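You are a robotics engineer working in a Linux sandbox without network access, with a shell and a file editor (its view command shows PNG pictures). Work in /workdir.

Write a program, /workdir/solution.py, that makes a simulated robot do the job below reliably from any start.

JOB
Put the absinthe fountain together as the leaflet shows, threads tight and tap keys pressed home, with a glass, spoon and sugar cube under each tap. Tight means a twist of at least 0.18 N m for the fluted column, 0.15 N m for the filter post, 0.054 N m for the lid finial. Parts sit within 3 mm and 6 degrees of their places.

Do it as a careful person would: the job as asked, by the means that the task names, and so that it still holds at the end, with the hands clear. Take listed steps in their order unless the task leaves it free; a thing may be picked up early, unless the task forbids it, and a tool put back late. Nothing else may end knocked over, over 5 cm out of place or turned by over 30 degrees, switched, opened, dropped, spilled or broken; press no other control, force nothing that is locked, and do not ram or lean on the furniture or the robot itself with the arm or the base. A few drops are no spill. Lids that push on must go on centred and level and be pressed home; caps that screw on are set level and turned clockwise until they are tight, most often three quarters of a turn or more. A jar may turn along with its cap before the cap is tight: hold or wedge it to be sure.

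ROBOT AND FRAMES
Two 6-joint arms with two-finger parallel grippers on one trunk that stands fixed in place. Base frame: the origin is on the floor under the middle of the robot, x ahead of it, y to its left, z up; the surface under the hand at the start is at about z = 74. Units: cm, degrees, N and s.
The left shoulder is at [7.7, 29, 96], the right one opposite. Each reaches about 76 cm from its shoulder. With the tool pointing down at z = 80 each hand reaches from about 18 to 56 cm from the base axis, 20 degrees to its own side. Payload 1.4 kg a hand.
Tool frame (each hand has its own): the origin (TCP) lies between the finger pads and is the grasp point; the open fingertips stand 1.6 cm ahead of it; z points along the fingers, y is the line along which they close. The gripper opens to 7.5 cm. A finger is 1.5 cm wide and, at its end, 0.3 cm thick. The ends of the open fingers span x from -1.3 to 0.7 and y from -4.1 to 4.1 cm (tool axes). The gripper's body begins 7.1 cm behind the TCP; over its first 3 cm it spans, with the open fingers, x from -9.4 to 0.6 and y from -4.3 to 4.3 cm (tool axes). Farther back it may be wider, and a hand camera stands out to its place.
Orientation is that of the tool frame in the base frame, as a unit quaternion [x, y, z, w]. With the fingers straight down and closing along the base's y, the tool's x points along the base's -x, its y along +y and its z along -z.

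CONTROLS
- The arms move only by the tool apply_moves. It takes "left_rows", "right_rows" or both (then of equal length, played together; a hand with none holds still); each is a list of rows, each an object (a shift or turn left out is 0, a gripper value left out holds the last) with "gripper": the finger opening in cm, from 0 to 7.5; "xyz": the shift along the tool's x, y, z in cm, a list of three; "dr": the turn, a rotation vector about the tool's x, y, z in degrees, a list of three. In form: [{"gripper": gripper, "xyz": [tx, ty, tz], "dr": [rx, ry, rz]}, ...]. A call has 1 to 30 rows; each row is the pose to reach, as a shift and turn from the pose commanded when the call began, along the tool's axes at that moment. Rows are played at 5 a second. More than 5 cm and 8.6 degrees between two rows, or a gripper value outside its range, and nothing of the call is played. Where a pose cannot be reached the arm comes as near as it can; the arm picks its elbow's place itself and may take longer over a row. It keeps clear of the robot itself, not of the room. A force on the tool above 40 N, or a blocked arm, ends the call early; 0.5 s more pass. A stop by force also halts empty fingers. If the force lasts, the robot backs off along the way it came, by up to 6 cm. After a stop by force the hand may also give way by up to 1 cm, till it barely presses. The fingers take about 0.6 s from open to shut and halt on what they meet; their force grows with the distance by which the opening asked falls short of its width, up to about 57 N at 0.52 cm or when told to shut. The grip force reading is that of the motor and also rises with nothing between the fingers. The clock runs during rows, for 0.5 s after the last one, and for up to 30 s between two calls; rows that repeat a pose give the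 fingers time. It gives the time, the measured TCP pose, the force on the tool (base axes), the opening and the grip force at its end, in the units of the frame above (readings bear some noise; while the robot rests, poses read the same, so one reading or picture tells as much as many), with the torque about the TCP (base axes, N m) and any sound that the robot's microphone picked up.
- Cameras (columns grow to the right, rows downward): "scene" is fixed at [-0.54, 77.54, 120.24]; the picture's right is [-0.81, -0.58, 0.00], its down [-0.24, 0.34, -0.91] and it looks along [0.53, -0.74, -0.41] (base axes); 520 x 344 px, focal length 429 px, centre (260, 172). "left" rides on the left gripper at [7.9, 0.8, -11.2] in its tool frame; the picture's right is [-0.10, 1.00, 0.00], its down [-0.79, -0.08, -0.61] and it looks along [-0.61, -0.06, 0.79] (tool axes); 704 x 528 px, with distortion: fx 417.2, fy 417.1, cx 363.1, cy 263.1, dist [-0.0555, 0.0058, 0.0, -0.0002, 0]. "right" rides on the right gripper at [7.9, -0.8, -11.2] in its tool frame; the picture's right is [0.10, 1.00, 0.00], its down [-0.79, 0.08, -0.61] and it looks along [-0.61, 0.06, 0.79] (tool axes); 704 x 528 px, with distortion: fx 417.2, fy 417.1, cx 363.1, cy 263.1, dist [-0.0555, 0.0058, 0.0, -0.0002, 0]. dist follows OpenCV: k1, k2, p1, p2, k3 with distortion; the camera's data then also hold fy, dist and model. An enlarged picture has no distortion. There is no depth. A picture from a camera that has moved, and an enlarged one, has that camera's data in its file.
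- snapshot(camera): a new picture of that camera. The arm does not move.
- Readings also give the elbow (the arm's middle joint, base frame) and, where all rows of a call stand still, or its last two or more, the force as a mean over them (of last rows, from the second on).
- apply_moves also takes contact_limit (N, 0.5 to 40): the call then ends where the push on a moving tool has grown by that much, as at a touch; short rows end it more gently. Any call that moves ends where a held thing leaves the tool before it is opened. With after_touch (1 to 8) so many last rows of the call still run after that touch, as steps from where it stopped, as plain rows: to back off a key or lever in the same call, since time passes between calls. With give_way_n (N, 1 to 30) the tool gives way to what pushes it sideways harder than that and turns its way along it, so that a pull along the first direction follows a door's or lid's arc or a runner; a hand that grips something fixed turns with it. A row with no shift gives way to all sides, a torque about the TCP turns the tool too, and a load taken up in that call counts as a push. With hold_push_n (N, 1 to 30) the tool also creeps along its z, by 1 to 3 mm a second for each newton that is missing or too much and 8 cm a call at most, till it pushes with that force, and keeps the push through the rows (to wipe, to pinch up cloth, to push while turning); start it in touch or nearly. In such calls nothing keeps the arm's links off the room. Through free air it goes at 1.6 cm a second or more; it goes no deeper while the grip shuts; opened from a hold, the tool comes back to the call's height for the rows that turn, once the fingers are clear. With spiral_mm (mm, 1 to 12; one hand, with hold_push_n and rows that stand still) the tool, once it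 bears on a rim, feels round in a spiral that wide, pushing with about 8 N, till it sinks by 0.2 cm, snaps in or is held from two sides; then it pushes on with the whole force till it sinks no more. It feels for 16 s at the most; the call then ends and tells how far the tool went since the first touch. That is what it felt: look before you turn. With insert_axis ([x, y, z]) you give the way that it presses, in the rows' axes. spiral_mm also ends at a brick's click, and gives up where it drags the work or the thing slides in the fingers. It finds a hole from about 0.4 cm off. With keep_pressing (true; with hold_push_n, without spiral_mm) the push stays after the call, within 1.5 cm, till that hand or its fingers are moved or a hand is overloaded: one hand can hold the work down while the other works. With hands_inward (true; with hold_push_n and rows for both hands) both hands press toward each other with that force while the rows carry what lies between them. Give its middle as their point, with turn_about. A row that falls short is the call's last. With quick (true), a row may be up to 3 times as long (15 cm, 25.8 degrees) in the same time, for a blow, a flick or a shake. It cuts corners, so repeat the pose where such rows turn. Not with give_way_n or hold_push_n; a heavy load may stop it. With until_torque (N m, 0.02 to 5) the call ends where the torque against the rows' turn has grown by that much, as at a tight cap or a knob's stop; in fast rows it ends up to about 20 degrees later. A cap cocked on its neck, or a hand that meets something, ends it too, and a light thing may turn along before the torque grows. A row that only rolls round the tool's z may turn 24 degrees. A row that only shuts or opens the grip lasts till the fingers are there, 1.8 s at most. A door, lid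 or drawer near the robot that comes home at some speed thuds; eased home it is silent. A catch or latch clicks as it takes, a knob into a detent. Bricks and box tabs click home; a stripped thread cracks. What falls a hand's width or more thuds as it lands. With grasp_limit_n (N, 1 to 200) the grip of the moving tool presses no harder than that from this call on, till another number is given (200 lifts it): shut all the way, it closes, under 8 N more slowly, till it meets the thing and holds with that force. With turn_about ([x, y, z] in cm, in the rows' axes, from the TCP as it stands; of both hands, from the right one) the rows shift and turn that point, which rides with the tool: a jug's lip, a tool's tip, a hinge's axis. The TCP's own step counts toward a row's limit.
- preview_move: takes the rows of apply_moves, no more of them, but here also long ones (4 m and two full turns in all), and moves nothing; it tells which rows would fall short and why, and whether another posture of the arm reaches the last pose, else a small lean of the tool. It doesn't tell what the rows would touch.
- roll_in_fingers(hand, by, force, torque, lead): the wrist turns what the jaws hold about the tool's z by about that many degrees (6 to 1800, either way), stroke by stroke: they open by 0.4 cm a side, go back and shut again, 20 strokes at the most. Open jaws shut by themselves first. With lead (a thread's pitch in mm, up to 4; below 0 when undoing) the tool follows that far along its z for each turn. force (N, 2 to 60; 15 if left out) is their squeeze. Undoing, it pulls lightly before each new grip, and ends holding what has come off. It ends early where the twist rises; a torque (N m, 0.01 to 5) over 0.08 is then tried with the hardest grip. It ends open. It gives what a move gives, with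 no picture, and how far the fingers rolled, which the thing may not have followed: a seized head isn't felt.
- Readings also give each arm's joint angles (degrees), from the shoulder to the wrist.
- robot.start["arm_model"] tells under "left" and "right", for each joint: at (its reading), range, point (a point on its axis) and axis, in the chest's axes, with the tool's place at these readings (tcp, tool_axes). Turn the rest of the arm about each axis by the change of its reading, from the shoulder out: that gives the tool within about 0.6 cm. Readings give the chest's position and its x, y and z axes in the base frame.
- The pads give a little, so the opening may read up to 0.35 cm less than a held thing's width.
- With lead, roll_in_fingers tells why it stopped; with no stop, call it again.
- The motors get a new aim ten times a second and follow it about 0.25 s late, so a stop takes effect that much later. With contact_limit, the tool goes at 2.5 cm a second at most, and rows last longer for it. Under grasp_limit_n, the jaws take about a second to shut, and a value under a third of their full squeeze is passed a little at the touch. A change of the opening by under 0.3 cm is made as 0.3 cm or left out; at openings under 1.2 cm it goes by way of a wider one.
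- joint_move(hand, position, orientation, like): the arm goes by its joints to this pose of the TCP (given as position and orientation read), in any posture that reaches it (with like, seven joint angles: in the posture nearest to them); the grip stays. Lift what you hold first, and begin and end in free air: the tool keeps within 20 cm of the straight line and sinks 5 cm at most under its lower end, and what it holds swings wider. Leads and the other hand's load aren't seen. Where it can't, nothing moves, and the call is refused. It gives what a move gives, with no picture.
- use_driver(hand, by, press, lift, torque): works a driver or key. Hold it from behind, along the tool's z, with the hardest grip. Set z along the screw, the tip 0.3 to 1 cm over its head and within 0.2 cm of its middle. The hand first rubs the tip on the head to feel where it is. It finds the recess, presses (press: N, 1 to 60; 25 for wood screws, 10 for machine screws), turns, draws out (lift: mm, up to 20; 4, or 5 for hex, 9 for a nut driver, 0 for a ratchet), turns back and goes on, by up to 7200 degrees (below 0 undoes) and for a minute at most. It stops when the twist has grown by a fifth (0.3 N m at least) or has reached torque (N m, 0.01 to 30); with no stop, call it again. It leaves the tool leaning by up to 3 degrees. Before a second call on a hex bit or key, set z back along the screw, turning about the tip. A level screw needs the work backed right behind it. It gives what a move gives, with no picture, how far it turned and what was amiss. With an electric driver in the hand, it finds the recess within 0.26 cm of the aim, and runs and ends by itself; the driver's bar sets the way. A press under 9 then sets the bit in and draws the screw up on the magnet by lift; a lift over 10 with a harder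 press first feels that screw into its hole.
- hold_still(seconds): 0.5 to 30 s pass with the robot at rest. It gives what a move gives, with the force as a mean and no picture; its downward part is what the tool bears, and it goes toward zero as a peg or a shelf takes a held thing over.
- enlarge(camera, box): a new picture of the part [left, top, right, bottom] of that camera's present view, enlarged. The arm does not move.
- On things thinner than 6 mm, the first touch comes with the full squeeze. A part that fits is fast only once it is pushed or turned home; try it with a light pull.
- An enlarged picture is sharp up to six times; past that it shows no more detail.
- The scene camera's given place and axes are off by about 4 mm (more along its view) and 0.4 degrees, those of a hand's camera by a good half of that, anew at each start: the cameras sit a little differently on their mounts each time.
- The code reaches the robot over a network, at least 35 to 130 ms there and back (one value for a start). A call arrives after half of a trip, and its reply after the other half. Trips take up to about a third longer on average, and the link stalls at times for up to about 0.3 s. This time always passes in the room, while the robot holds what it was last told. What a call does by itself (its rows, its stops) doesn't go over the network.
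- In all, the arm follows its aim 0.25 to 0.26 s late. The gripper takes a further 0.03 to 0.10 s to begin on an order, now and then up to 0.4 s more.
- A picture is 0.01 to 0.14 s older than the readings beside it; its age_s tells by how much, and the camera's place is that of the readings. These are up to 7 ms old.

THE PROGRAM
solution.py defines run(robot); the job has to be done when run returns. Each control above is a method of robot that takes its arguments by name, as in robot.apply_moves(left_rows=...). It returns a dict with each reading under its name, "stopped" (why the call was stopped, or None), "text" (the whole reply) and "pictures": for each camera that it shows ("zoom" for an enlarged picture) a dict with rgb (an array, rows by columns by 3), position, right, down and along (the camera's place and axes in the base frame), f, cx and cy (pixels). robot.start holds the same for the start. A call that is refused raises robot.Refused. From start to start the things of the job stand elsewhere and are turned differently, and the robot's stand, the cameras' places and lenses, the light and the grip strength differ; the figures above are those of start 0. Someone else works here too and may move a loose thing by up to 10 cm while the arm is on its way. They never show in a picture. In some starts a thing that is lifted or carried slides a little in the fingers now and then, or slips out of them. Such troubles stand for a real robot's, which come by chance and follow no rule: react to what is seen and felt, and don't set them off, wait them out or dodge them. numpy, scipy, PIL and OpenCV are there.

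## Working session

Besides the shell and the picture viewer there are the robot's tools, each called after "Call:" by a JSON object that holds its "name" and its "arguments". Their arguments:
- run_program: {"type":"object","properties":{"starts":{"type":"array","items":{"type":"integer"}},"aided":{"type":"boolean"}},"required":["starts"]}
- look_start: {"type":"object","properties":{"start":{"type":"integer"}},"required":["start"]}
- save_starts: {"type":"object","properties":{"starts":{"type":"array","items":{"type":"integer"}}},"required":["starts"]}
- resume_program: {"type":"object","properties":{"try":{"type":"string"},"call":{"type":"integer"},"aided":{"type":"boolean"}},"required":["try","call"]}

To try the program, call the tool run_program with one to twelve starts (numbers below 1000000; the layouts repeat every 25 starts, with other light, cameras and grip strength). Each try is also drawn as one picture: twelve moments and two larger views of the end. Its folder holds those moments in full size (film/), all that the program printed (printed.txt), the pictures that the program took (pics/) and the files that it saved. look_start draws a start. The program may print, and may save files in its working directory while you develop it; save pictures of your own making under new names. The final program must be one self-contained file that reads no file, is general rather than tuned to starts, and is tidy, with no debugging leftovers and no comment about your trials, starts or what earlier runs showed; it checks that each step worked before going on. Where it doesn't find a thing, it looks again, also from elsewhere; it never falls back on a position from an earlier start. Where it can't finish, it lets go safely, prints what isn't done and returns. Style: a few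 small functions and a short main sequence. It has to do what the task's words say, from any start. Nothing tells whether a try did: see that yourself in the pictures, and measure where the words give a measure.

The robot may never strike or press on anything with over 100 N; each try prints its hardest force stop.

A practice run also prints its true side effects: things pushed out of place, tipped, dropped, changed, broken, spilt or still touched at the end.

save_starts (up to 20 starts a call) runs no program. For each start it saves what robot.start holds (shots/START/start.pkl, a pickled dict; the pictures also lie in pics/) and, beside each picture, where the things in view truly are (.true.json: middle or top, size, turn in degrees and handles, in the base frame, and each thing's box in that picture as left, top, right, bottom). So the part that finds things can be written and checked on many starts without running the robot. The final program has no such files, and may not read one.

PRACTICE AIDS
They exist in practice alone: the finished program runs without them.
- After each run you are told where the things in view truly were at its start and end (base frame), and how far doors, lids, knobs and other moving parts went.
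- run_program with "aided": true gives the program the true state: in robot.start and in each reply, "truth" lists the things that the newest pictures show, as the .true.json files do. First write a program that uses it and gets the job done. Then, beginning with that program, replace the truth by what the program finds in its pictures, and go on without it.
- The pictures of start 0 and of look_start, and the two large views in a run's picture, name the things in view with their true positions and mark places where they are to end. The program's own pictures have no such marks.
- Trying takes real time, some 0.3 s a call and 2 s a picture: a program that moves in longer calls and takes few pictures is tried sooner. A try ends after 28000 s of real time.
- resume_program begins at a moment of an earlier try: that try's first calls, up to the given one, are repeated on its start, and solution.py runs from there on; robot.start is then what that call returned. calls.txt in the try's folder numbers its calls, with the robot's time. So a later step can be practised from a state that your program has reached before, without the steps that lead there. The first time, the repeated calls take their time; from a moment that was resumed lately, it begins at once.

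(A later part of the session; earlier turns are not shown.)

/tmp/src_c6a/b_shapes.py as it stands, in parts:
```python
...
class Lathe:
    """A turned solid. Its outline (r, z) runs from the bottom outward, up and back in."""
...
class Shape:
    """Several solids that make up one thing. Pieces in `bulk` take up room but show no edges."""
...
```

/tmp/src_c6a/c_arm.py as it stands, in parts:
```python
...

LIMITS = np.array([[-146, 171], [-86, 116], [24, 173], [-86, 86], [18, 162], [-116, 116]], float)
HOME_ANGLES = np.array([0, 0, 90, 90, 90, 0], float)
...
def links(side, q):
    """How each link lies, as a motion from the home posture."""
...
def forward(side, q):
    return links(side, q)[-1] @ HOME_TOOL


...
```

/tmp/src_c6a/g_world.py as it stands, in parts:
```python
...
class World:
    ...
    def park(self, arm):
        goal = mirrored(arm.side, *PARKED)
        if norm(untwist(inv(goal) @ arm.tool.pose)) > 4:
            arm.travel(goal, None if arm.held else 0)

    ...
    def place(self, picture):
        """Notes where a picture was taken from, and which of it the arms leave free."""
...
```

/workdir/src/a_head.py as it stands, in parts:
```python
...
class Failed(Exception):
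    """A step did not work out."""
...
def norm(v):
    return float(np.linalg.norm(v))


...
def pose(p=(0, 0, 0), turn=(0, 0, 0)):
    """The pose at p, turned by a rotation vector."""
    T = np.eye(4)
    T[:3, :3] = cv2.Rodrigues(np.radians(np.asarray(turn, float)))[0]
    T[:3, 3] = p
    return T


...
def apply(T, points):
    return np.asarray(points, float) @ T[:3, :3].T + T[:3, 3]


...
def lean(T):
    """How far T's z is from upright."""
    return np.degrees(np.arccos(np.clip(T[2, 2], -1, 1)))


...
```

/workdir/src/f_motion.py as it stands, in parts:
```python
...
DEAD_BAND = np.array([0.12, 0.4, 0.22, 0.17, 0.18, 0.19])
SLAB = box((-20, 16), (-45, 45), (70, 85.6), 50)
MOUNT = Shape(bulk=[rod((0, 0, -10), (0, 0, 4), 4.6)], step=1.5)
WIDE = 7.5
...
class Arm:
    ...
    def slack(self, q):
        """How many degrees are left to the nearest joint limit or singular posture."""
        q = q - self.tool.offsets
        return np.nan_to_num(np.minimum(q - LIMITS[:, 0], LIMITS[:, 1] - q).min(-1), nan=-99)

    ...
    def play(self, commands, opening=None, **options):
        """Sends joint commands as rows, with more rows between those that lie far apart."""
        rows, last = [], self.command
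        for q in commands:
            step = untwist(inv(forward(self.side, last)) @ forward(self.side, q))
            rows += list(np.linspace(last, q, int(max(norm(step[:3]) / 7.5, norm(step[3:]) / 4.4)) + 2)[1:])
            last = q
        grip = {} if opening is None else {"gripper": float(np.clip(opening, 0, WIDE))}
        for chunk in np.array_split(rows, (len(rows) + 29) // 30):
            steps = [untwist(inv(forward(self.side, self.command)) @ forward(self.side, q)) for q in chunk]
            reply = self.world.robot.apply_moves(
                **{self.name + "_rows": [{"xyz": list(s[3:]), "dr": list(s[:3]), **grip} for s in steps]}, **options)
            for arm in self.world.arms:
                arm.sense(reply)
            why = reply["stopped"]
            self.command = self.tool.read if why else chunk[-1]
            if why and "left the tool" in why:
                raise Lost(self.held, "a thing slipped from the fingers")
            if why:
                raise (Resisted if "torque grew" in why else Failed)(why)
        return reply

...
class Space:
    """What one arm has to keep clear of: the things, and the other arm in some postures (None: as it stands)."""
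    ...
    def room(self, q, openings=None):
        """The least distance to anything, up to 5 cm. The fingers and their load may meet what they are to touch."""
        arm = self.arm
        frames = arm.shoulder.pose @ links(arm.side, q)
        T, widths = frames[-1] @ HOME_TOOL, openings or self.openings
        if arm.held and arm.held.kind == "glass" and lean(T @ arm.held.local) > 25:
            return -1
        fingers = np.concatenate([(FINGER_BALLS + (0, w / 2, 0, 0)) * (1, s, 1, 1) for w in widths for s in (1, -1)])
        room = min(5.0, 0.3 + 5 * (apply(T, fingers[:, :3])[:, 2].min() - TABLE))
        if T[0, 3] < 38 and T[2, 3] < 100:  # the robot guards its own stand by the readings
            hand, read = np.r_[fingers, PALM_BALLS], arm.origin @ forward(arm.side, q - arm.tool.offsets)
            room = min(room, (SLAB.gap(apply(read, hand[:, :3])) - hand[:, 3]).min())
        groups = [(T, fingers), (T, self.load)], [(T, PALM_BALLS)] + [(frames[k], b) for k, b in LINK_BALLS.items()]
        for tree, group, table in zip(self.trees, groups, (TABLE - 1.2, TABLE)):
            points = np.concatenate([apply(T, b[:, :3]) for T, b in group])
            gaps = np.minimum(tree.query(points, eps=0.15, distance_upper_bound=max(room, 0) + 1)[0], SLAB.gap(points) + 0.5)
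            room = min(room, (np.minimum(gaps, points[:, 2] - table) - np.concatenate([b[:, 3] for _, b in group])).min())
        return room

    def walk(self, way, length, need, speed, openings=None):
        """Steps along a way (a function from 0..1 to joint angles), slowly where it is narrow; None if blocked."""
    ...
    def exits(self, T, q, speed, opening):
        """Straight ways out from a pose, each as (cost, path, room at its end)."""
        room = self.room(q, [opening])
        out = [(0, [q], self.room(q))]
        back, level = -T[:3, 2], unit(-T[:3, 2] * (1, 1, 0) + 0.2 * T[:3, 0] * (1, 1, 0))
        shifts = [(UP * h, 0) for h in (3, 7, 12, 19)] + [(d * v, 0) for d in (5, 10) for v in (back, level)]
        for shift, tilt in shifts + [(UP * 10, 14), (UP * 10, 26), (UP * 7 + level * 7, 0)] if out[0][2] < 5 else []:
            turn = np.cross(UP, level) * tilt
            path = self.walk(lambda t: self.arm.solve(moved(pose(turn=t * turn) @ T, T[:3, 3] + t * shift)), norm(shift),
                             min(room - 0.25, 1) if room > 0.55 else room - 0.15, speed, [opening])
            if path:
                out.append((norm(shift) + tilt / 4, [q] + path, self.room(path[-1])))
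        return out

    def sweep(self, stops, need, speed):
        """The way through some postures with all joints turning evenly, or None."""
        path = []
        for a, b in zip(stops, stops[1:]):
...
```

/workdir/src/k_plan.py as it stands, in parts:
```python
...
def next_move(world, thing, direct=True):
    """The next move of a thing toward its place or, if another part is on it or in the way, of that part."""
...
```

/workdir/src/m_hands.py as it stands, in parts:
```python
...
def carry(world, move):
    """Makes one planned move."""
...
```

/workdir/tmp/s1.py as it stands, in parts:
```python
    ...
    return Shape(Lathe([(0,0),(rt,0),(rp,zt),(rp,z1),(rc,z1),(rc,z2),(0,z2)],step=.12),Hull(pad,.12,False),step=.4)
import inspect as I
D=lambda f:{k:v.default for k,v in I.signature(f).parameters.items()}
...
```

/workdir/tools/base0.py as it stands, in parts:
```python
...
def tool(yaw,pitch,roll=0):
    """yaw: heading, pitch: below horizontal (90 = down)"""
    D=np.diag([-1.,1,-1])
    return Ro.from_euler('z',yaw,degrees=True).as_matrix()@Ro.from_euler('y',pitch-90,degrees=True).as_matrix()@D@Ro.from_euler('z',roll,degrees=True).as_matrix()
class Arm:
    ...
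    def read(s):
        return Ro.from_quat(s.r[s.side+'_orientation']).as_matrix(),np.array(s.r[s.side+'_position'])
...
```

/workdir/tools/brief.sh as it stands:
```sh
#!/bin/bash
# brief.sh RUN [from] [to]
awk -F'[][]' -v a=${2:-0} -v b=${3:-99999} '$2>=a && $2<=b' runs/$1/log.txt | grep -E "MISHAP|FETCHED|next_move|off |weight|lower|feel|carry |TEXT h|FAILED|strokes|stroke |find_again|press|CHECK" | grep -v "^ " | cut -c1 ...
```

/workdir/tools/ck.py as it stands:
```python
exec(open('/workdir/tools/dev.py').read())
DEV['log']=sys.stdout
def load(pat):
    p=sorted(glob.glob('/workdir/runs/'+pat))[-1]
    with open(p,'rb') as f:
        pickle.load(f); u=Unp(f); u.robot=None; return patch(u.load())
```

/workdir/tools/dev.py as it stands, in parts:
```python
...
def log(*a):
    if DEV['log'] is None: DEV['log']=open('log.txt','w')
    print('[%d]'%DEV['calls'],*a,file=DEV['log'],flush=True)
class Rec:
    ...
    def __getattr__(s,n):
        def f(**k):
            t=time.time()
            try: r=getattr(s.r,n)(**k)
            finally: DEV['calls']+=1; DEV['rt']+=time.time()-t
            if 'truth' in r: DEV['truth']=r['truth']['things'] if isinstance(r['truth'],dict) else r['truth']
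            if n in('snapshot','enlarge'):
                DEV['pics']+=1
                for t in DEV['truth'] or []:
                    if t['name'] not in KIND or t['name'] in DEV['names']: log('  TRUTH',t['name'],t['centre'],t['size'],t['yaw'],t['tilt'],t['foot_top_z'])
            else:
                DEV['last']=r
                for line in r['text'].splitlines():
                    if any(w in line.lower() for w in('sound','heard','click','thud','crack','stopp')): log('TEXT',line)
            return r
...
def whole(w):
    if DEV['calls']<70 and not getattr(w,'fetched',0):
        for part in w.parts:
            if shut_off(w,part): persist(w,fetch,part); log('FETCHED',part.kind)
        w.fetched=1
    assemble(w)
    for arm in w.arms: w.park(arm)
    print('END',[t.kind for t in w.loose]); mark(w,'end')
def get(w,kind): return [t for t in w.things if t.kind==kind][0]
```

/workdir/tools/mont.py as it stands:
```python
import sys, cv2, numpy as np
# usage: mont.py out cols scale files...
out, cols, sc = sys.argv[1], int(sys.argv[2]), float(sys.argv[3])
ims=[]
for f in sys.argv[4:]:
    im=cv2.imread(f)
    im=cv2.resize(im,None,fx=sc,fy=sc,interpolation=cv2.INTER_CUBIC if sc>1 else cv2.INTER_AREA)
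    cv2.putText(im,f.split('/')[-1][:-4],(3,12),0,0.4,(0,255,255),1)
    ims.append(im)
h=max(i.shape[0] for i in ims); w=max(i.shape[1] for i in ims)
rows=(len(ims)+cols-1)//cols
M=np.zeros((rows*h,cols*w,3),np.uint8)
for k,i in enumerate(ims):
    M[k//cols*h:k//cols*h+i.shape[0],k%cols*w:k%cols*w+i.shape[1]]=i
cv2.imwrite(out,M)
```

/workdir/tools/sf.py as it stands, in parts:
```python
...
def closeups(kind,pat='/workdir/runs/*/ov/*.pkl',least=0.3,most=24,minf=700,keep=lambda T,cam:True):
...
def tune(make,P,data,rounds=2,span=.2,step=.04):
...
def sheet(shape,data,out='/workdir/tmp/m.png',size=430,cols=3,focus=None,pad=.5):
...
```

Call:
{"name": "resume_program", "arguments": {"try": "025_start2", "call": 671, "aided": true}}

```text
start 2: the program ran to its end; ended at 1441 s after 33 calls; force stops 0; side effects: none; picture: runs/030_start2/film.png
truly, at the start (base frame, cm): marble plinth middle [49.0, 2.0, 76.5], turned -90.0 degrees; bell foot middle [39.1, 22.1, 75.1], turned -3.0 degrees; green knop middle [30.5, 12.4, 74.8], turned -57.0 degrees; tap crosspiece middle [29.4, -6.8, 75.5], turned -102.0 degrees; rubber gasket middle [36.9, -3.0, 75.6], turned -84.0 degrees; fountain bowl middle [63.5, 29.4, 78.5], turned 107.0 degrees; domed lid middle [43.0, 32.7, 76.2], turned -86.0 degrees; pewter saucer middle [46.0, -22.0, 74.7], turned -33.0 degrees; absinthe glass middle [63.0, -1.4, 79.2], turned 75.0 degrees; slotted spoon middle [30.7, -27.1, 75.6], turned -89.0 degrees; sugar cube middle [59.1, -14.1, 74.7], turned -16.0 degrees; pewter saucer middle [63.3, -20.2, 74.7], turned -87.0 degrees; absinthe glass middle [59.9, -31.1, 79.2], turned 143.0 degrees; slotted spoon middle [36.1, -27.1, 75.6], turned -89.0 degrees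; sugar cube middle [57.9, 14.6, 74.7], turned -135.0 degrees; fluted column middle [28.5, 34.4, 84.6], turned -86.0 degrees
truly, at the end (base frame, cm): marble plinth middle [49.0, 2.0, 76.5], turned -90.0 degrees; bell foot middle [48.9, 1.9, 76.7], turned -25.0 degrees; green knop middle [48.9, 1.9, 89.4], turned -84.0 degrees; tap crosspiece middle [49.0, 1.9, 91.7], turned -97.0 degrees; rubber gasket middle [48.9, 1.9, 93.4], turned -90.0 degrees; fountain bowl middle [48.9, 2.0, 98.2], turned 71.0 degrees; domed lid middle [48.9, 1.9, 104.2], turned -168.0 degrees; pewter saucer middle [46.0, -22.0, 74.7], turned -33.0 degrees; absinthe glass middle [63.0, -1.4, 79.2], turned 75.0 degrees; slotted spoon middle [30.7, -27.1, 75.6], turned -89.0 degrees; sugar cube middle [59.1, -14.1, 74.7], turned -16.0 degrees; pewter saucer middle [48.9, 11.9, 75.8], turned -61.0 degrees; absinthe glass middle [59.9, -31.1, 79.2], turned 143.0 degrees; slotted spoon middle [36.1, -27.1, 75.6], turned -89.0 degrees; sugar cube middle [57.9, 14.6, 74.7], turned -135.0 degrees; fluted column middle [49.0, 2.0, 86.6], turned 156.0 degrees
resumed 025_start2/ck_pressed_671.pkl
Trouble: found no free way
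Trouble: found no free way
Trouble: found no free way
Trouble: found no free way
Trouble: found no free way
Trouble: found no free way
Trouble: found no free way
Trouble: found no free way
Trouble: found no free way
Trouble: found no free way
Trouble: found no free way
Trouble: found no free way
FAILED gave up on the saucer
calls 704 pics 7 real 77 robot 52
```

```bash
cd /workdir; sed -n '/CHECKPOINT saucer/,$p' runs/030_start2/log.txt | head -20 | cut -c1-160; cat > tmp/w3.py <<'E'
exec(open('/workdir/tools/fake.py').read())
w=load('030_start2/ck_saucer_*'); w.loose.pop(0)
for a in w.arms:
    sp=Space(a,0); print(a.name,a.tool.pose[:3,3],a.tool.angles,a.opening,[(round(c),round(float(r),1)) for c,_,r in sp.exits(a.tool.pose,a.tool.angles,4,a.opening)])
E
export OMP_NUM_THREADS=1 OPENBLAS_NUM_THREADS=1; python3 tmp/w3.py
```

```text
[702] CHECKPOINT saucer
[702] next_move saucer right fit pitch 40 merit -1.3 to goal
[702] travel FAILED a place is out of reach
[702] detour need 2.0 3
[704] travel right to [ 24. -42. 103.] miss [-0.02  0.12  0.15] 0.2deg
[704] travel FAILED found no free way
[704] travel FAILED found no free way
[704] travel FAILED found no free way
[704] travel FAILED found no free way
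[704] travel FAILED found no free way
[704] travel FAILED found no free way
[704] travel FAILED found no free way
[704] carry FAILED found no free way
[704] MISHAP found no free way ['persist', 'mount', 'mount', 'carry', 'watch', 'park', 'travel', 'route']
[704] next_move saucer right fit pitch 40 merit -1.1 to goal
[704] travel FAILED found no free way
[704] travel FAILED found no free way
[704] travel FAILED found no free way
[704] travel FAILED found no free way
[704] travel FAILED found no free way
left [21.06  0.91 90.98] [ 81.32  12.03 173.62 -87.13 119.91 -40.58] 0.0 [(0, -0.6)]
right [45.41 11.62 79.86] [ 52.99  53.12  82.3    3.44 120.86  30.96] 6.58 [(0, 1.6), (5, 1.5), (5, 3.0), (10, 3.6), (10, 2.9)]
```

```bash
cd /workdir; grep -E "travel|detour" runs/030_start2/log.txt | head -8 | cut -c1-160; cat >> tmp/w3.py <<'E'
def why(sp,q):
    arm=sp.arm; frames = arm.shoulder.pose @ links(arm.side, q); T=frames[-1] @ HOME_TOOL
    fingers = np.concatenate([(FINGER_BALLS + (0, w / 2, 0, 0)) * (1, s, 1, 1) for w in sp.openings for s in (1, -1)])
    for name,X,b in [('fingers',T,fingers),('palm',T,PALM_BALLS)]+[(k,frames[k],b) for k,b in LINK_BALLS.items()]:
        p=apply(X,b[:,:3]); d,i=sp.trees[1].query(p); k=np.argmin(d-b[:,3]); print(name,'%.1f'%(d-b[:,3])[k],p[k],'slab %.1f'%(SLAB.gap(p)-b[:,3]).min())
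    hand, read = np.r_[fingers, PALM_BALLS], arm.origin @ forward(arm.side, q - arm.tool.offsets)
    print('read slab',(SLAB.gap(apply(read, hand[:, :3])) - hand[:, 3]).min(),'slack',arm.slack(q))
a=w.arms[0]; why(Space(a,0),a.tool.angles)
w.park(w.arms[1]); why(Space(a,0),a.tool.angles); sp=Space(a,0); print([(round(c),round(float(r),1)) for c,_,r in sp.exits(a.tool.pose,a.tool.angles,4,a.opening)])
E
export OMP_NUM_THREADS=1 OPENBLAS_NUM_THREADS=1; python3 tmp/w3.py
```

```text
[671] detour need 2.0 4
[674] travel left to [45.09 23.19 80.75] miss [-24.06 -22.37  10.35] 51.7deg
[675] travel right to [ 60.04 -18.95  79.01] miss [ 0.07 -0.22 -0.02] 0.2deg
[684] detour need 1.2 4
[687] travel right to [48.21 12.2  78.42] miss [-0.04 -0.12  0.1 ] 0.3deg
[702] travel FAILED a place is out of reach
[702] detour need 2.0 3
[704] travel right to [ 24. -42. 103.] miss [-0.02  0.12  0.15] 0.2deg
left [21.06  0.91 90.98] [ 81.32  12.03 173.62 -87.13 119.91 -40.58] 0.0 [(0, -0.6)]
right [45.41 11.62 79.86] [ 52.99  53.12  82.3    3.44 120.86  30.96] 6.58 [(0, 1.6), (5, 1.5), (5, 3.0), (10, 3.6), (10, 2.9)]
fingers 10.0 [18.05  4.   94.74] slab 3.3
palm 8.7 [19.56  7.14 94.98] slab -0.6
2 1.2 [ 7.54 23.27 95.25] slab 8.8
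3 3.4 [ 7.51 20.98 93.26] slab 5.6
read slab -0.592784188540179 slack -1.020213886835947
[0] detour need 2.0 4
fingers 20.1 [18.51  7.63 92.85] slab 3.3
palm 8.7 [ 8.81 16.07 96.74] slab -0.6
2 1.2 [ 7.54 23.27 95.25] slab 8.8
3 3.4 [ 7.51 20.98 93.26] slab 5.6
read slab -0.592784188540179 slack -1.020213886835947
[(0, -0.6)]
```

```bash
cd /workdir; cat > solution.py <<'E'
exec(open('/workdir/tools/dev.py').read())
@guard
def run(w):
    for t in w.things:
        if t.kind=='saucer': t.place.seat[2,3]=1.1; t.place.entry=.5
    am=w.robot.apply_moves; pl=Arm.play
    def f(**k):
        r=am(**k); log('ROWS',len(k.get('left_rows',[])),r['stopped'],[l for l in r['text'].splitlines() if not l.startswith(('left_','right_','chest','time'))],r['left_joint angles']); return r
    w.robot.apply_moves=f
    def play(s,cmds,*a,**k):
        log('CMD from',s.command,s.tool.read,'\n',np.array(cmds).round(0)); return pl(s,cmds,*a,**k)
    Arm.play=play
    def stop(*a): raise Failed('enough')
    globals()['pick']=stop
    carry(w,next_move(w,w.loose[0]))
E
```

```text
(no output)
```

Call:
{"name": "resume_program", "arguments": {"try": "025_start2", "call": 671}}

```text
start 2: the program ran to its end; ended at 1390 s after 3 calls; force stops 0; side effects: none; picture: runs/031_start2/film.png
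truly, at the start (base frame, cm): marble plinth middle [49.0, 2.0, 76.5], turned -90.0 degrees; bell foot middle [39.1, 22.1, 75.1], turned -3.0 degrees; green knop middle [30.5, 12.4, 74.8], turned -57.0 degrees; tap crosspiece middle [29.4, -6.8, 75.5], turned -102.0 degrees; rubber gasket middle [36.9, -3.0, 75.6], turned -84.0 degrees; fountain bowl middle [63.5, 29.4, 78.5], turned 107.0 degrees; domed lid middle [43.0, 32.7, 76.2], turned -86.0 degrees; pewter saucer middle [46.0, -22.0, 74.7], turned -33.0 degrees; absinthe glass middle [63.0, -1.4, 79.2], turned 75.0 degrees; slotted spoon middle [30.7, -27.1, 75.6], turned -89.0 degrees; sugar cube middle [59.1, -14.1, 74.7], turned -16.0 degrees; pewter saucer middle [63.3, -20.2, 74.7], turned -87.0 degrees; absinthe glass middle [59.9, -31.1, 79.2], turned 143.0 degrees; slotted spoon middle [36.1, -27.1, 75.6], turned -89.0 degrees; sugar cube middle [57.9, 14.6, 74.7], turned -135.0 degrees; fluted column middle [28.5, 34.4, 84.6], turned -86.0 degrees
truly, at the end (base frame, cm): marble plinth middle [49.0, 2.0, 76.5], turned -90.0 degrees; bell foot middle [48.9, 1.9, 76.7], turned -25.0 degrees; green knop middle [48.9, 1.9, 89.4], turned -84.0 degrees; tap crosspiece middle [49.0, 1.9, 91.7], turned -97.0 degrees; rubber gasket middle [48.9, 1.9, 93.4], turned -90.0 degrees; fountain bowl middle [48.9, 2.0, 98.2], turned 71.0 degrees; domed lid middle [48.9, 1.9, 104.2], turned -168.0 degrees; pewter saucer middle [46.0, -22.0, 74.7], turned -33.0 degrees; absinthe glass middle [63.0, -1.4, 79.2], turned 75.0 degrees; slotted spoon middle [30.7, -27.1, 75.6], turned -89.0 degrees; sugar cube middle [59.1, -14.1, 74.7], turned -16.0 degrees; pewter saucer middle [63.3, -20.2, 74.7], turned -87.0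 degrees; absinthe glass middle [59.9, -31.1, 79.2], turned 143.0 degrees; slotted spoon middle [36.1, -27.1, 75.6], turned -89.0 degrees; sugar cube middle [57.9, 14.6, 74.7], turned -135.0 degrees; fluted column middle [49.0, 2.0, 86.6], turned 156.0 degrees
resumed 025_start2/ck_pressed_671.pkl
FAILED enough
calls 674 pics 0 real 7 robot 5
```

```bash
cd /workdir; grep -v "^  File\|^    " runs/031_start2/log.txt | awk 'NR<4 || NR%3==0 || /ROWS|travel/' | cut -c1-600 | head -50
```

```text
[671] next_move saucer right fit pitch 42 merit -0.8 to goal
[671] detour need 2.0 4
[671] CMD from [ 61.86  46.75 108.4  -63.4  143.04 -85.64] [ 61.67  47.68 107.64 -63.11 142.66 -85.8 ] 
 [ 66.  43. 117. -68. 147. -85.]
 [ 72.  39. 127. -72. 153. -84.]]
[672] ROWS 6 None ["left joints allow a turn about the tool's z of: [30.0, -200.0]"] [72.1, 39.1, 0.0, 126.2, -71.3, 153.0, -83.8]
 [[  73.   38.  127.  -71.  154.  -84.]
 [  82.   29.  129.  -65.  155.  -83.]
 [  96.   16.  132.  -56.  157.  -82.]
 [ 105.    7.  134.  -51.  158.  -81.]
 [  99.    9.  134.  -47.  152.  -82.]
 [  84.   12.  132.  -36.  138.  -82.]
 [  69.   14.  131.  -25.  123.  -83.]
 [  54.   16.  130.  -14.  107.  -83.]
 [  44.   18.  129.   -8.   98.  -84.]
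 [  37.   19.  128.   -2.   91.  -84.]
 [  29.   20.  128.    3.   83.  -84.]
 [  19.   22.  127.   10.   74.  -84.]
 [  11.   23.  126.   16.   65.  -85.]
 [   2.   25.  125.   22.   56.  -85.]
 [  -7.   26.  125.   29.   47.  -85.]
 [ -11.   27.  123.   32.   43.  -86.]
 [ -20.   35.  108.   45.   35.  -98.]
 [ -22.   36.  106.   46.   34.  -99.]
 [  -9.   33.  112.   27.   34.  -79.]
 [  -6.   32.  113.   22.   34.  -74.]]
[673] ROWS 29 None ["left hand out of reach, approached as far as the arm can: row 8 (row 8: the arm would meet the robot's body; short by 3.4 cm and 4.0 degrees)", "left joints allow a turn about the tool's z of: [30.0, -200.0]", 'the left forearm leant on something, up to 7 N'] [96.1, 16.3, 0.0, 132.0, -56.1, 156.7, -82.0]
[674] ROWS 29 None ['left hand out of reach, approached as far as the arm can: row 12 (row 12: joint 3, 4 at its end (1 is at the shoulder); short by 0.3 cm and 1.0 degrees)', "left joints allow a turn about the tool's z of: [0.0, 0.0]"] [81.1, 10.9, 0.0, 173.7, -87.5, 117.0, -39.7]
[674] travel left to [45.09 23.19 80.75] miss [-24.09 -22.31  10.32] 51.7deg
<run_path>.Failed: enough
```

```bash
cd /workdir; python3 tools/mont.py tmp/m.jpg 3 1 shots/2/pics/000_scene.png shots/5/pics/000_scene.png shots/7/pics/000_scene.png shots/9/pics/000_scene.png shots/12/pics/000_scene.png shots/17/pics/000_scene.png; grep -il "out of reach\|leant" runs/*/log.txt | head
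```

```text
runs/021_start2/log.txt
runs/022_start2/log.txt
runs/030_start2/log.txt
runs/031_start2/log.txt
```

View /workdir/tmp/m.jpg

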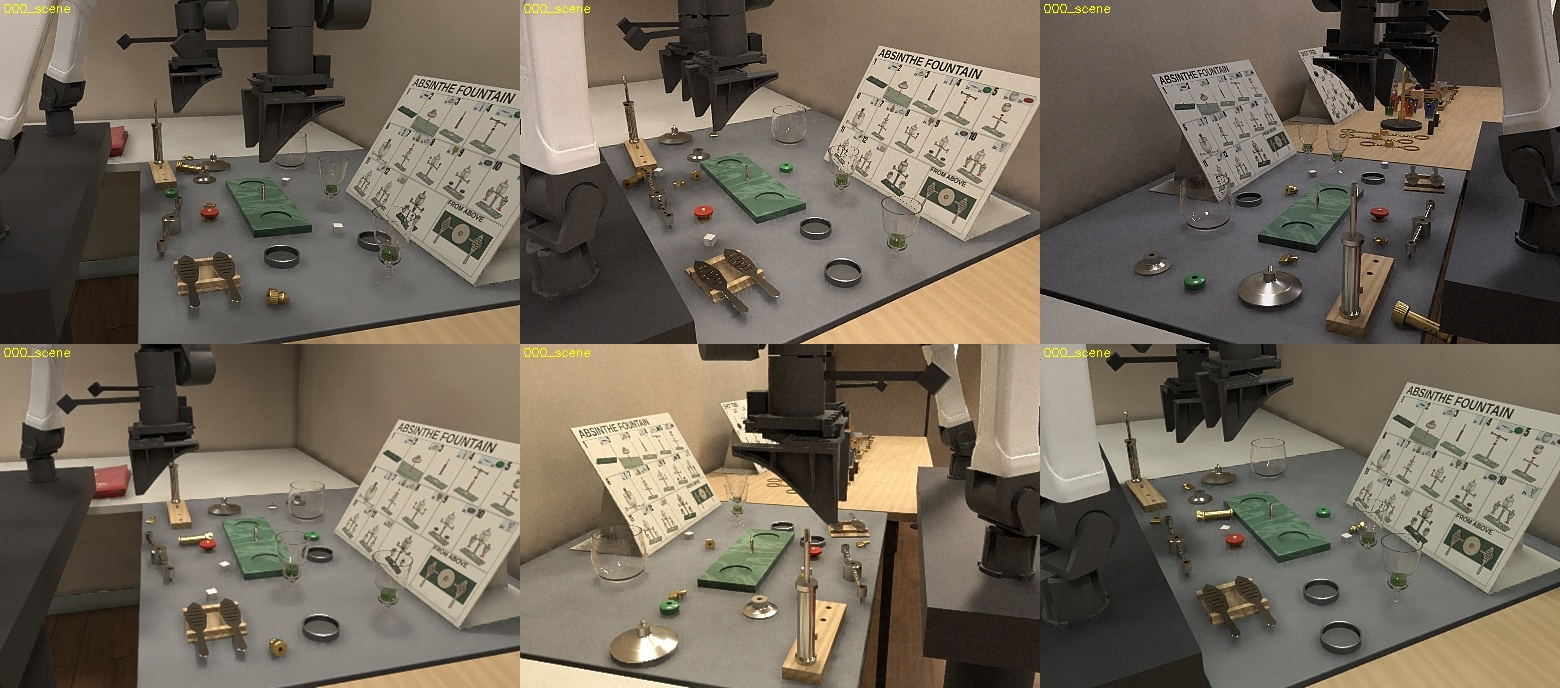

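```bash
cd /workdir; python3 - <<'E'
p='src/c_arm.py'; s=open(p).read()
s=s.replace("LIMITS = np.array([[-146, 171],","LIMITS = np.array([[-85, 85],")
open(p,'w').write(s)
p='src/f_motion.py'; s=open(p).read()
s=s.replace('''SLAB = box((-20, 16), (-45, 45), (70, 85.6), 50)
''','''SLAB, TRUNK = box((-20, 16), (-45, 45), (70, 85.6), 50), box((-20, 5), (-14, 14), (70, 160), 50)
''')
s=s.replace('''            gaps = np.minimum(tree.query(points, eps=0.15, distance_upper_bound=max(room, 0) + 1)[0], SLAB.gap(points) + 0.5)
            room = min(room, (np.minimum(gaps, points[:, 2] - table) - np.concatenate([b[:, 3] for _, b in group])).min())
''','''            gaps = np.min([tree.query(points, eps=0.15, distance_upper_bound=max(room, 0) + 1)[0], SLAB.gap(points) + 0.5,
                           TRUNK.gap(points), points[:, 2] - table], 0)
            room = min(room, (gaps - np.concatenate([b[:, 3] for _, b in group])).min())
''')
s=s.replace('''            why = reply["stopped"]
            self.command = self.tool.read if why else chunk[-1]
''','''            why, short = reply["stopped"], "out of reach" in reply["text"]
            self.command = self.tool.read if why or short else chunk[-1]
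            if short and abs(self.command - chunk[-1]).max() > 8:
                why = "the arm fell short"
''')
s=s.replace('''                out.append((norm(shift) + tilt / 4, [q] + path, self.room(path[-1])))
        return out
''','''                out.append((norm(shift) + tilt / 4, [q] + path, self.room(path[-1])))
        if max(end for _, _, end in out) < 0.7:
            path = self.walk(lambda t: q + 0.3 * t * (HOME_ANGLES - q), 12, room - 0.15, speed, [opening])
            out += [(12, [q] + path, self.room(path[-1]))] if path else []
        return out
''')
open(p,'w').write(s)
p='tools/dev.py'; s=open(p).read()
s=s.replace("'crack','stopp')","'crack','stopp','out of reach','leant')")
open(p,'w').write(s)
p='tools/brief.sh'; s=open(p).read()
s=s.replace("|TEXT h|","|TEXT h|TEXT.*(reach|leant|force|left the)|"); open(p,'w').write(s)
E
cat > solution.py <<'E'
exec(open('/workdir/tools/dev.py').read())
@guard
def run(w):
    for t in w.things:
        if t.kind=='saucer': t.place.seat[2,3]=1.1; t.place.entry=.5
    whole(w)
E
```

```text
(no output)
```

Call:
{"name": "resume_program", "arguments": {"try": "025_start2", "call": 671, "aided": true}}

```text
start 2: the program crashed; ended at 1529 s after 91 calls; force stops 0; side effects: none; picture: runs/032_start2/film.png
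truly, at the start (base frame, cm): marble plinth middle [49.0, 2.0, 76.5], turned -90.0 degrees; bell foot middle [39.1, 22.1, 75.1], turned -3.0 degrees; green knop middle [30.5, 12.4, 74.8], turned -57.0 degrees; tap crosspiece middle [29.4, -6.8, 75.5], turned -102.0 degrees; rubber gasket middle [36.9, -3.0, 75.6], turned -84.0 degrees; fountain bowl middle [63.5, 29.4, 78.5], turned 107.0 degrees; domed lid middle [43.0, 32.7, 76.2], turned -86.0 degrees; pewter saucer middle [46.0, -22.0, 74.7], turned -33.0 degrees; absinthe glass middle [63.0, -1.4, 79.2], turned 75.0 degrees; slotted spoon middle [30.7, -27.1, 75.6], turned -89.0 degrees; sugar cube middle [59.1, -14.1, 74.7], turned -16.0 degrees; pewter saucer middle [63.3, -20.2, 74.7], turned -87.0 degrees; absinthe glass middle [59.9, -31.1, 79.2], turned 143.0 degrees; slotted spoon middle [36.1, -27.1, 75.6], turned -89.0 degrees; sugar cube middle [57.9, 14.6, 74.7], turned -135.0 degrees; fluted column middle [28.5, 34.4, 84.6], turned -86.0 degrees
truly, at the end (base frame, cm): marble plinth middle [49.0, 2.0, 76.5], turned -90.0 degrees; bell foot middle [48.9, 1.9, 76.7], turned -25.0 degrees; green knop middle [48.9, 1.9, 89.4], turned -84.0 degrees; tap crosspiece middle [49.0, 1.9, 91.7], turned -97.0 degrees; rubber gasket middle [48.9, 1.9, 93.4], turned -90.0 degrees; fountain bowl middle [48.9, 2.0, 98.2], turned 71.0 degrees; domed lid middle [48.9, 1.9, 104.2], turned -168.0 degrees; pewter saucer middle [48.9, -8.1, 75.8], turned 98.0 degrees; absinthe glass middle [63.0, -1.4, 79.2], turned 75.0 degrees; slotted spoon middle [30.7, -27.1, 75.6], turned -89.0 degrees; sugar cube middle [59.1, -14.1, 74.7], turned -16.0 degrees; pewter saucer middle [49.1, 11.9, 75.8], turned -61.0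 degrees; absinthe glass middle [59.9, -31.1, 79.2], turned 143.0 degrees; slotted spoon middle [36.1, -27.1, 75.6], turned -89.0 degrees; sugar cube middle [57.9, 14.6, 74.7], turned -135.0 degrees; fluted column middle [49.0, 2.0, 86.6], turned 156.0 degrees
resumed 025_start2/ck_pressed_671.pkl
Trouble: missed the glass
Traceback (most recent call last):
  File "/workdir/src/r_job.py", line 92, in persist
    if step(world, part):
       ~~~~^^^^^^^^^^^^^
  File "<string>", line 27, in mount
  File "/workdir/src/r_job.py", line 47, in mount
    carry(world, next_move(world, part))
    ~~~~~^^^^^^^^^^^^^^^^^^^^^^^^^^^^^^^
  File "<string>", line 77, in g
  File "/workdir/src/m_hands.py", line 156, in carry
    pick(world, move)
    ~~~~^^^^^^^^^^^^^
  File "<string>", line 17, in pick
  File "/workdir/src/m_hands.py", line 61, in pick
    raise Lost(thing, f"missed the {thing.kind}")
<run_path>.Lost: missed the glass

During handling of the above exception, another exception occurred:

Traceback (most recent call last):
  File "<string>", line 96, in run
  File "solution.py", line 6, in run
    whole(w)
    ~~~~~^^^
  File "<string>", line 105, in whole
  File "/workdir/src/r_job.py", line 104, in assemble
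    persist(world, mount, world.loose[0])
    ~~~~~~~^^^^^^^^^^^^^^^^^^^^^^^^^^^^^^
  File "/workdir/src/r_job.py", line 96, in persist
    recover(world, mishap)
    ~~~~~~~^^^^^^^^^^^^^^^
  File "<string>", line 24, in recover
  File "/workdir/src/r_job.py", line 80, in recover
    find_again(world, lost[0])
    ~~~~~~~~~~^^^^^^^^^^^^^^^^
  File "<string>", line 77, in g
  File "/workdir/src/h_find.py", line 292, in find_again
    pictures = world.survey(spot)
  File "/workdir/src/g_world.py", line 54, in survey
    self.park(arm.other)
    ~~~~~~~~~^^^^^^^^^^^
  File "/workdir/src/g_world.py", line 46, in park
    arm.travel(goal, None if arm.held else 0)
    ~~~~~~~~~~^^^^^^^^^^^^^^^^^^^^^^^^^^^^^^^
  File "<string>", line 77, in g
  File "/workdir/src/f_motion.py", line 144, in travel
    space = Space(self, opening)
  File "/workdir/src/f_motion.py", line 161, in __init__
    self.trees = [cKDTree(np.concatenate([apply(t.pose, t.shape.cloud) for t in things if t not in spared] + other),
                                                        ^^^^^^^^^^^^^
AttributeError: 'NoneType' object has no attribute 'cloud'
```

```bash
cd /workdir; tools/brief.sh 032_start2; sed -n '/next_move glass/,$p' runs/032_start2/log.txt | head -32 | cut -c1-150; ls runs/032_start2/ov | grep jpg | tail -3
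```

```text
[671] next_move saucer right fit pitch 42 merit -0.8 to goal|[688] weight saucer 0.90 in hand off [-0.61 1.28 0.18 0.1 0.04 0.06]|[701] -0.15 () got 0.16 [ 0.12 -0.08]|[702] 0.00 (0.7, 0.4) got 0.07 [ 0.08 -0. ]|[707] carry saucer off [ 0.1 -0.07 -0. 0.02 -0.16 -0.03]|[708] CK saucer
[708] next_move saucer right fit pitch 40 merit -1.3 to goal|[708] travel FAILED a place is out of reach|[722] weight saucer 0.61 in hand off [ 0.82 1.29 0.09 -0.16 0.06 0.08]|[743] -0.15 () got 0.03 [-0.03 -0.04]|[744] 0.00 (0.7, 0.4) got -0.06 [0. 0.04]|[749] carry saucer off [ 0.06 -0.05 -0. -0.1 0.06 0. ]|[750] CK saucer
[750] next_move glass right fit pitch 26 merit -0.8 to goal|[759] carry FAILED missed the glass|[759] MISHAP missed the glass ['persist', 'mount', 'mount', 'carry', 'pick', 'pick']
[750] next_move glass right fit pitch 26 merit -0.8 to goal
[751] travel left to [43.21 30.72 83.28] miss [ 0.07 -0.14  0.19] 0.5deg
[751] detour need 2.0 3
[752] travel right to [61.28 -4.29 83.33] miss [-0.08 -0.29 -0.23] 0.5deg
[753]   see right glass 0.43 n=231 shift [-0.03  0.16 -0.  ] turn 0.1
[754]   see left glass 0.48 n=230 shift [ 0.12  0.1  -0.08] turn 0.2
[755] slide right miss [-0.15  0.05 -0.21] 0.2deg (1.0,) F[-2.9 -1.3  0.3]
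[756]   see right glass 0.40 n=231 shift [ 0.01  0.08 -0.02] turn 0.1
[757] slide right miss [0.02 0.03 0.05] 0.4deg (1.0,) F[-3.  -1.3  0.2]
[758] grip right (0, 12) -> 5.92 12.8N
[759] grip right (0,) -> 5.92 12.1N
[759] carry FAILED missed the glass
[759] MISHAP missed the glass ['persist', 'mount', 'mount', 'carry', 'pick', 'pick']
[761] grip right (7.2,) -> 7.23 0.0N
[762] slide right miss [-0.08  0.15 -0.24] 0.2deg (0.7,) F[ 3.4  0.7 -1.2]
0753.jpg
0754.jpg
0756.jpg
```

```bash
cd /workdir; python3 tools/mont.py tmp/m.jpg 3 0.8 runs/032_start2/ov/075{3,4,6}.jpg; cat tools/sf.py
```

```text
# shape fitting on saved close-ups: data=closeups(kind); tune(make,params,data); sheet(shape,data,out)
exec(open('/workdir/tools/lib.py').read())
class Cam:
    def __init__(s,k): s.kind=k
def closeups(kind,pat='/workdir/runs/*/ov/*.pkl',least=0.3,most=24,minf=700,keep=lambda T,cam:True):
    out=[]
    for f in sorted(glob.glob(pat)):
        d=pickle.load(open(f,'rb'))
        for k,T,score,others,arms in d['fits']:
            if k==kind and score>least and d['f']>minf and keep(T,d['pose']):
                out.append((f,d,T,others,arms))
    out=[out[i] for i in np.unique(np.linspace(0,len(out)-1,most).astype(int))] if out else []
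    res=[]
    for f,d,T,others,arms in out:
        p=Picture(dict(rgb=cv2.imdecode(d['jpg'],1),f=d['f'],cx=d['centre'][0]+.5,cy=d['centre'][1]+.5,dist=d['warp']),Cam(d['cam']))
        own=[FINGERS[1],FINGERS[-1],PALM]; full=own+[STALK]+list(LINKS.values())
        shapes=own+full if d['cam']=='left' else full+own
        p.name=f.split('/')[-3][:3]+'_'+f.split('/')[-3].split('start')[1]+'_'+f[-8:-4]; p.pose=d['pose']
        res.append([p,T,[(SHAPES[k],X) for k,X in others if norm(X[:3,3]-T[:3,3])<14]+list(zip(shapes,arms[-10:]))])
    return res
def refit(shape,data,sp=(1,1,1,.1,.1,.1)):
    sc=[]
    for d in data:
        A=adjoint(pose(shape.middle)); 
        if shape.round: A[:,2]=0
        f=Fit(d[0],shape,d[1],A@np.diag(np.square(sp))@A.T,d[2]); d[1]=f.pose; sc.append(f.score)
    return np.array(sc)
def rate(shape,data):
    tot=0
    for p,T,bl in data:
        px,n,J=visible_edges(p,shape,T,bl)
        if len(px)>5:
            w=max(.6,.018*p.f/T[2,3]); o=np.linspace(-2*w,2*w,7); t,raw=p.edge_strength(px,n,o)
            tot+=(((t**2)*np.exp(-.5*(o/w)**2)).max(1)-.2).sum()/100
    return tot/len(data)
def tune(make,P,data,rounds=2,span=.2,step=.04):
    for r in range(rounds):
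        print('fit %.3f'%refit(make(**P),data).mean(),end=' ')
        for k in P:
            vs=P[k]+np.arange(-span,span+1e-6,step); s=[]
            for v in vs:
                try: s.append(rate(make(**{**P,k:v}),data))
                except Exception: s.append(0)
            P[k]=round(float(vs[np.argmax(s)]),3)
        span/=2; step/=2; print(P)
    print('fit %.3f'%refit(make(**P),data).mean()); return P
def sheet(shape,data,out='/workdir/tmp/m.png',size=430,cols=3,focus=None,pad=.5):
    ims=[]
    for p,T,bl in data:
        pts=p.project(apply(T,shape.cloud if focus is None else focus)); c=(pts.min(0)+pts.max(0))/2; r=np.ptp(pts,axis=0).max()/2+pad*p.f/T[2,3]
        s=size/2/r; M=np.array([[-s,0,size/2+s*c[0]],[0,-s,size/2+s*c[1]]])
        im=cv2.warpAffine(bgr(p,1,1.15),M,(size,size),flags=cv2.INTER_CUBIC)
        for u in visible_edges(p,shape,T,bl)[0]@M[:,:2].T+M[:,2]: cv2.circle(im,tuple((u*16).astype(int)),18,(0,0,255),-1,cv2.LINE_AA,4)
        cv2.putText(im,p.name,(3,12),0,.4,(0,255,255)); ims.append(im)
    ims+=[ims[0]*0]*(-len(ims)%cols)
    cv2.imwrite(out,np.vstack([np.hstack(ims[i:i+cols]) for i in range(0,len(ims),cols)]))
def joint(make,P,data,rounds=4,span=.12):
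    """one shared world pose; each view may shift a little across its sight"""
    W=data[len(data)//2][0].pose@data[len(data)//2][1]; off=np.zeros((len(data),3))
    def views(W,off): return [[d[0],pose(o)@inv(d[0].pose)@W,[]] for d,o in zip(data,off)]
    def soft(shape,vs,k):
        tot=0
        for p,T,bl in vs:
            px,n,J=visible_edges(p,shape,T,bl); w=k*p.f/T[2,3]; o=np.linspace(-2*w,2*w,15); t,raw=p.edge_strength(px,n,o)
            tot+=(((t**2)*np.exp(-.5*(o/w)**2)).max(1)-.25).sum()/100
        return tot/len(vs)
    for r in range(rounds):
        k=max(.015,.06*.6**r); sh=make(**P); M=pose(sh.middle); g=np.linspace(-1,1,9)
        for _ in range(2):
            for i in range(6):
                c=[W@M@twist(np.eye(6)[i]*v*span*(40 if i<3 else 1))@inv(M) for v in g]; W=c[np.argmax([soft(sh,views(X,off),k)-1e-4*abs(v) for X,v in zip(c,g)])]
            for j in range(len(data)):
                for i in range(2):
                    c=[off[j]+np.eye(3)[i]*v*span for v in g]; off[j]=c[np.argmax([soft(sh,[[data[j][0],pose(o)@inv(data[j][0].pose)@W,[]]],k) for o in c])]
        for key in P:
            c=P[key]+g*span*.7; P[key]=round(float(c[np.argmax([soft(make(**{**P,key:v}),views(W,off),k)-1e-4*abs(u) for v,u in zip(c,g)])]),3)
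        span*=.65
    sh=make(**P); print(P,'lean %.1f'%lean(W),'x up %.2f'%W[2,0],'low %.2f'%apply(W,np.concatenate([s.surface(.1) for s in sh.solids]))[:,2].min(),'off',abs(off).max())
    return sh,views(W,off)
```

View /workdir/tmp/m.jpg

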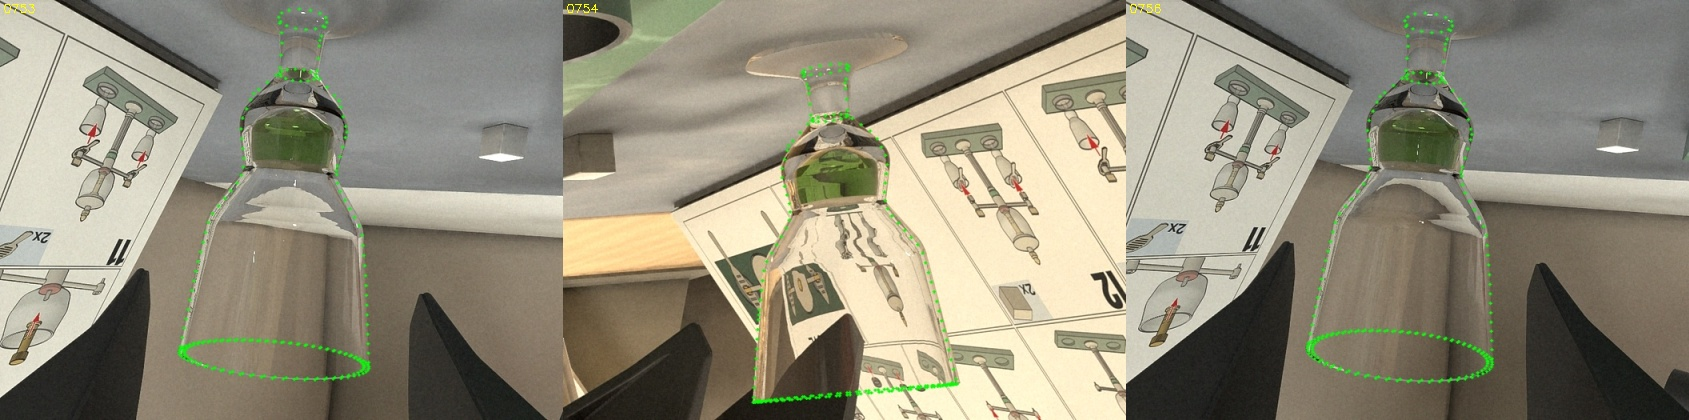

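```bash
cd /workdir; export OMP_NUM_THREADS=1 OPENBLAS_NUM_THREADS=1; cat > tmp/g1.py <<'E'
exec(open('/workdir/tools/sf.py').read())
data=closeups('glass','/workdir/runs/032*/ov/*.pkl',minf=300)
def make(rf=2.4,zf=.15,rs=.55,z1=2.,r2=1.3,z2=2.7,r3=1.6,z3=3.5,r4=1.55,z4=4.2,r5=1.4,z5=4.85,r6=2.35,z6=6.3,r7=2.65,z7=7.8,rt=3.05):
    return Shape(Lathe([(rf-.1,0),(rf,0),(rf,zf),(rs,.6),(rs,z1),(r2,z2),(r3,z3),(r4,z4),(r5,z5),(r6,z6),(r7,z7),(rt,10.5),(rt-.13,10.5),(rt-.13,10.4)],step=.3),clear=True)
import inspect as I
P={k:v.default for k,v in I.signature(make).parameters.items()}
P=tune(make,P,data,rounds=3,span=.24,step=.06)
sheet(make(**P),data,size=620,pad=.2)
for d in data: print((d[0].pose@d[1])[:3,3],lean(d[0].pose@d[1]))
E
sed -i 's/^import inspect as I/import importlib; I=importlib.import_module("inspect")/' tmp/g1.py; python3 tmp/g1.py
```

```text
fit 0.416 {'rf': 2.4, 'zf': 0.15, 'rs': 0.61, 'z1': 2.0, 'r2': 1.24, 'z2': 2.7, 'r3': 1.66, 'z3': 3.26, 'r4': 1.49, 'z4': 4.08, 'r5': 1.28, 'z5': 4.61, 'r6': 2.41, 'z6': 6.3, 'r7': 2.65, 'z7': 7.98, 'rt': 3.05}
fit 0.434 {'rf': 2.4, 'zf': 0.15, 'rs': 0.61, 'z1': 2.0, 'r2': 1.15, 'z2': 2.64, 'r3': 1.6, 'z3': 3.23, 'r4': 1.58, 'z4': 3.99, 'r5': 1.31, 'z5': 4.61, 'r6': 2.41, 'z6': 6.3, 'r7': 2.65, 'z7': 7.95, 'rt': 3.05}
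fit 0.445 {'rf': 2.415, 'zf': 0.165, 'rs': 0.595, 'z1': 2.0, 'r2': 1.15, 'z2': 2.61, 'r3': 1.6, 'z3': 3.23, 'r4': 1.58, 'z4': 4.02, 'r5': 1.325, 'z5': 4.61, 'r6': 2.395, 'z6': 6.285, 'r7': 2.65, 'z7': 7.935, 'rt': 3.065}
fit 0.449
[62.85 -1.03 73.95] 0.07611582284553846
[62.94 -0.94 73.96] 0.8908742125282685
[62.85 -1.02 73.94] 0.24758882580102673
```

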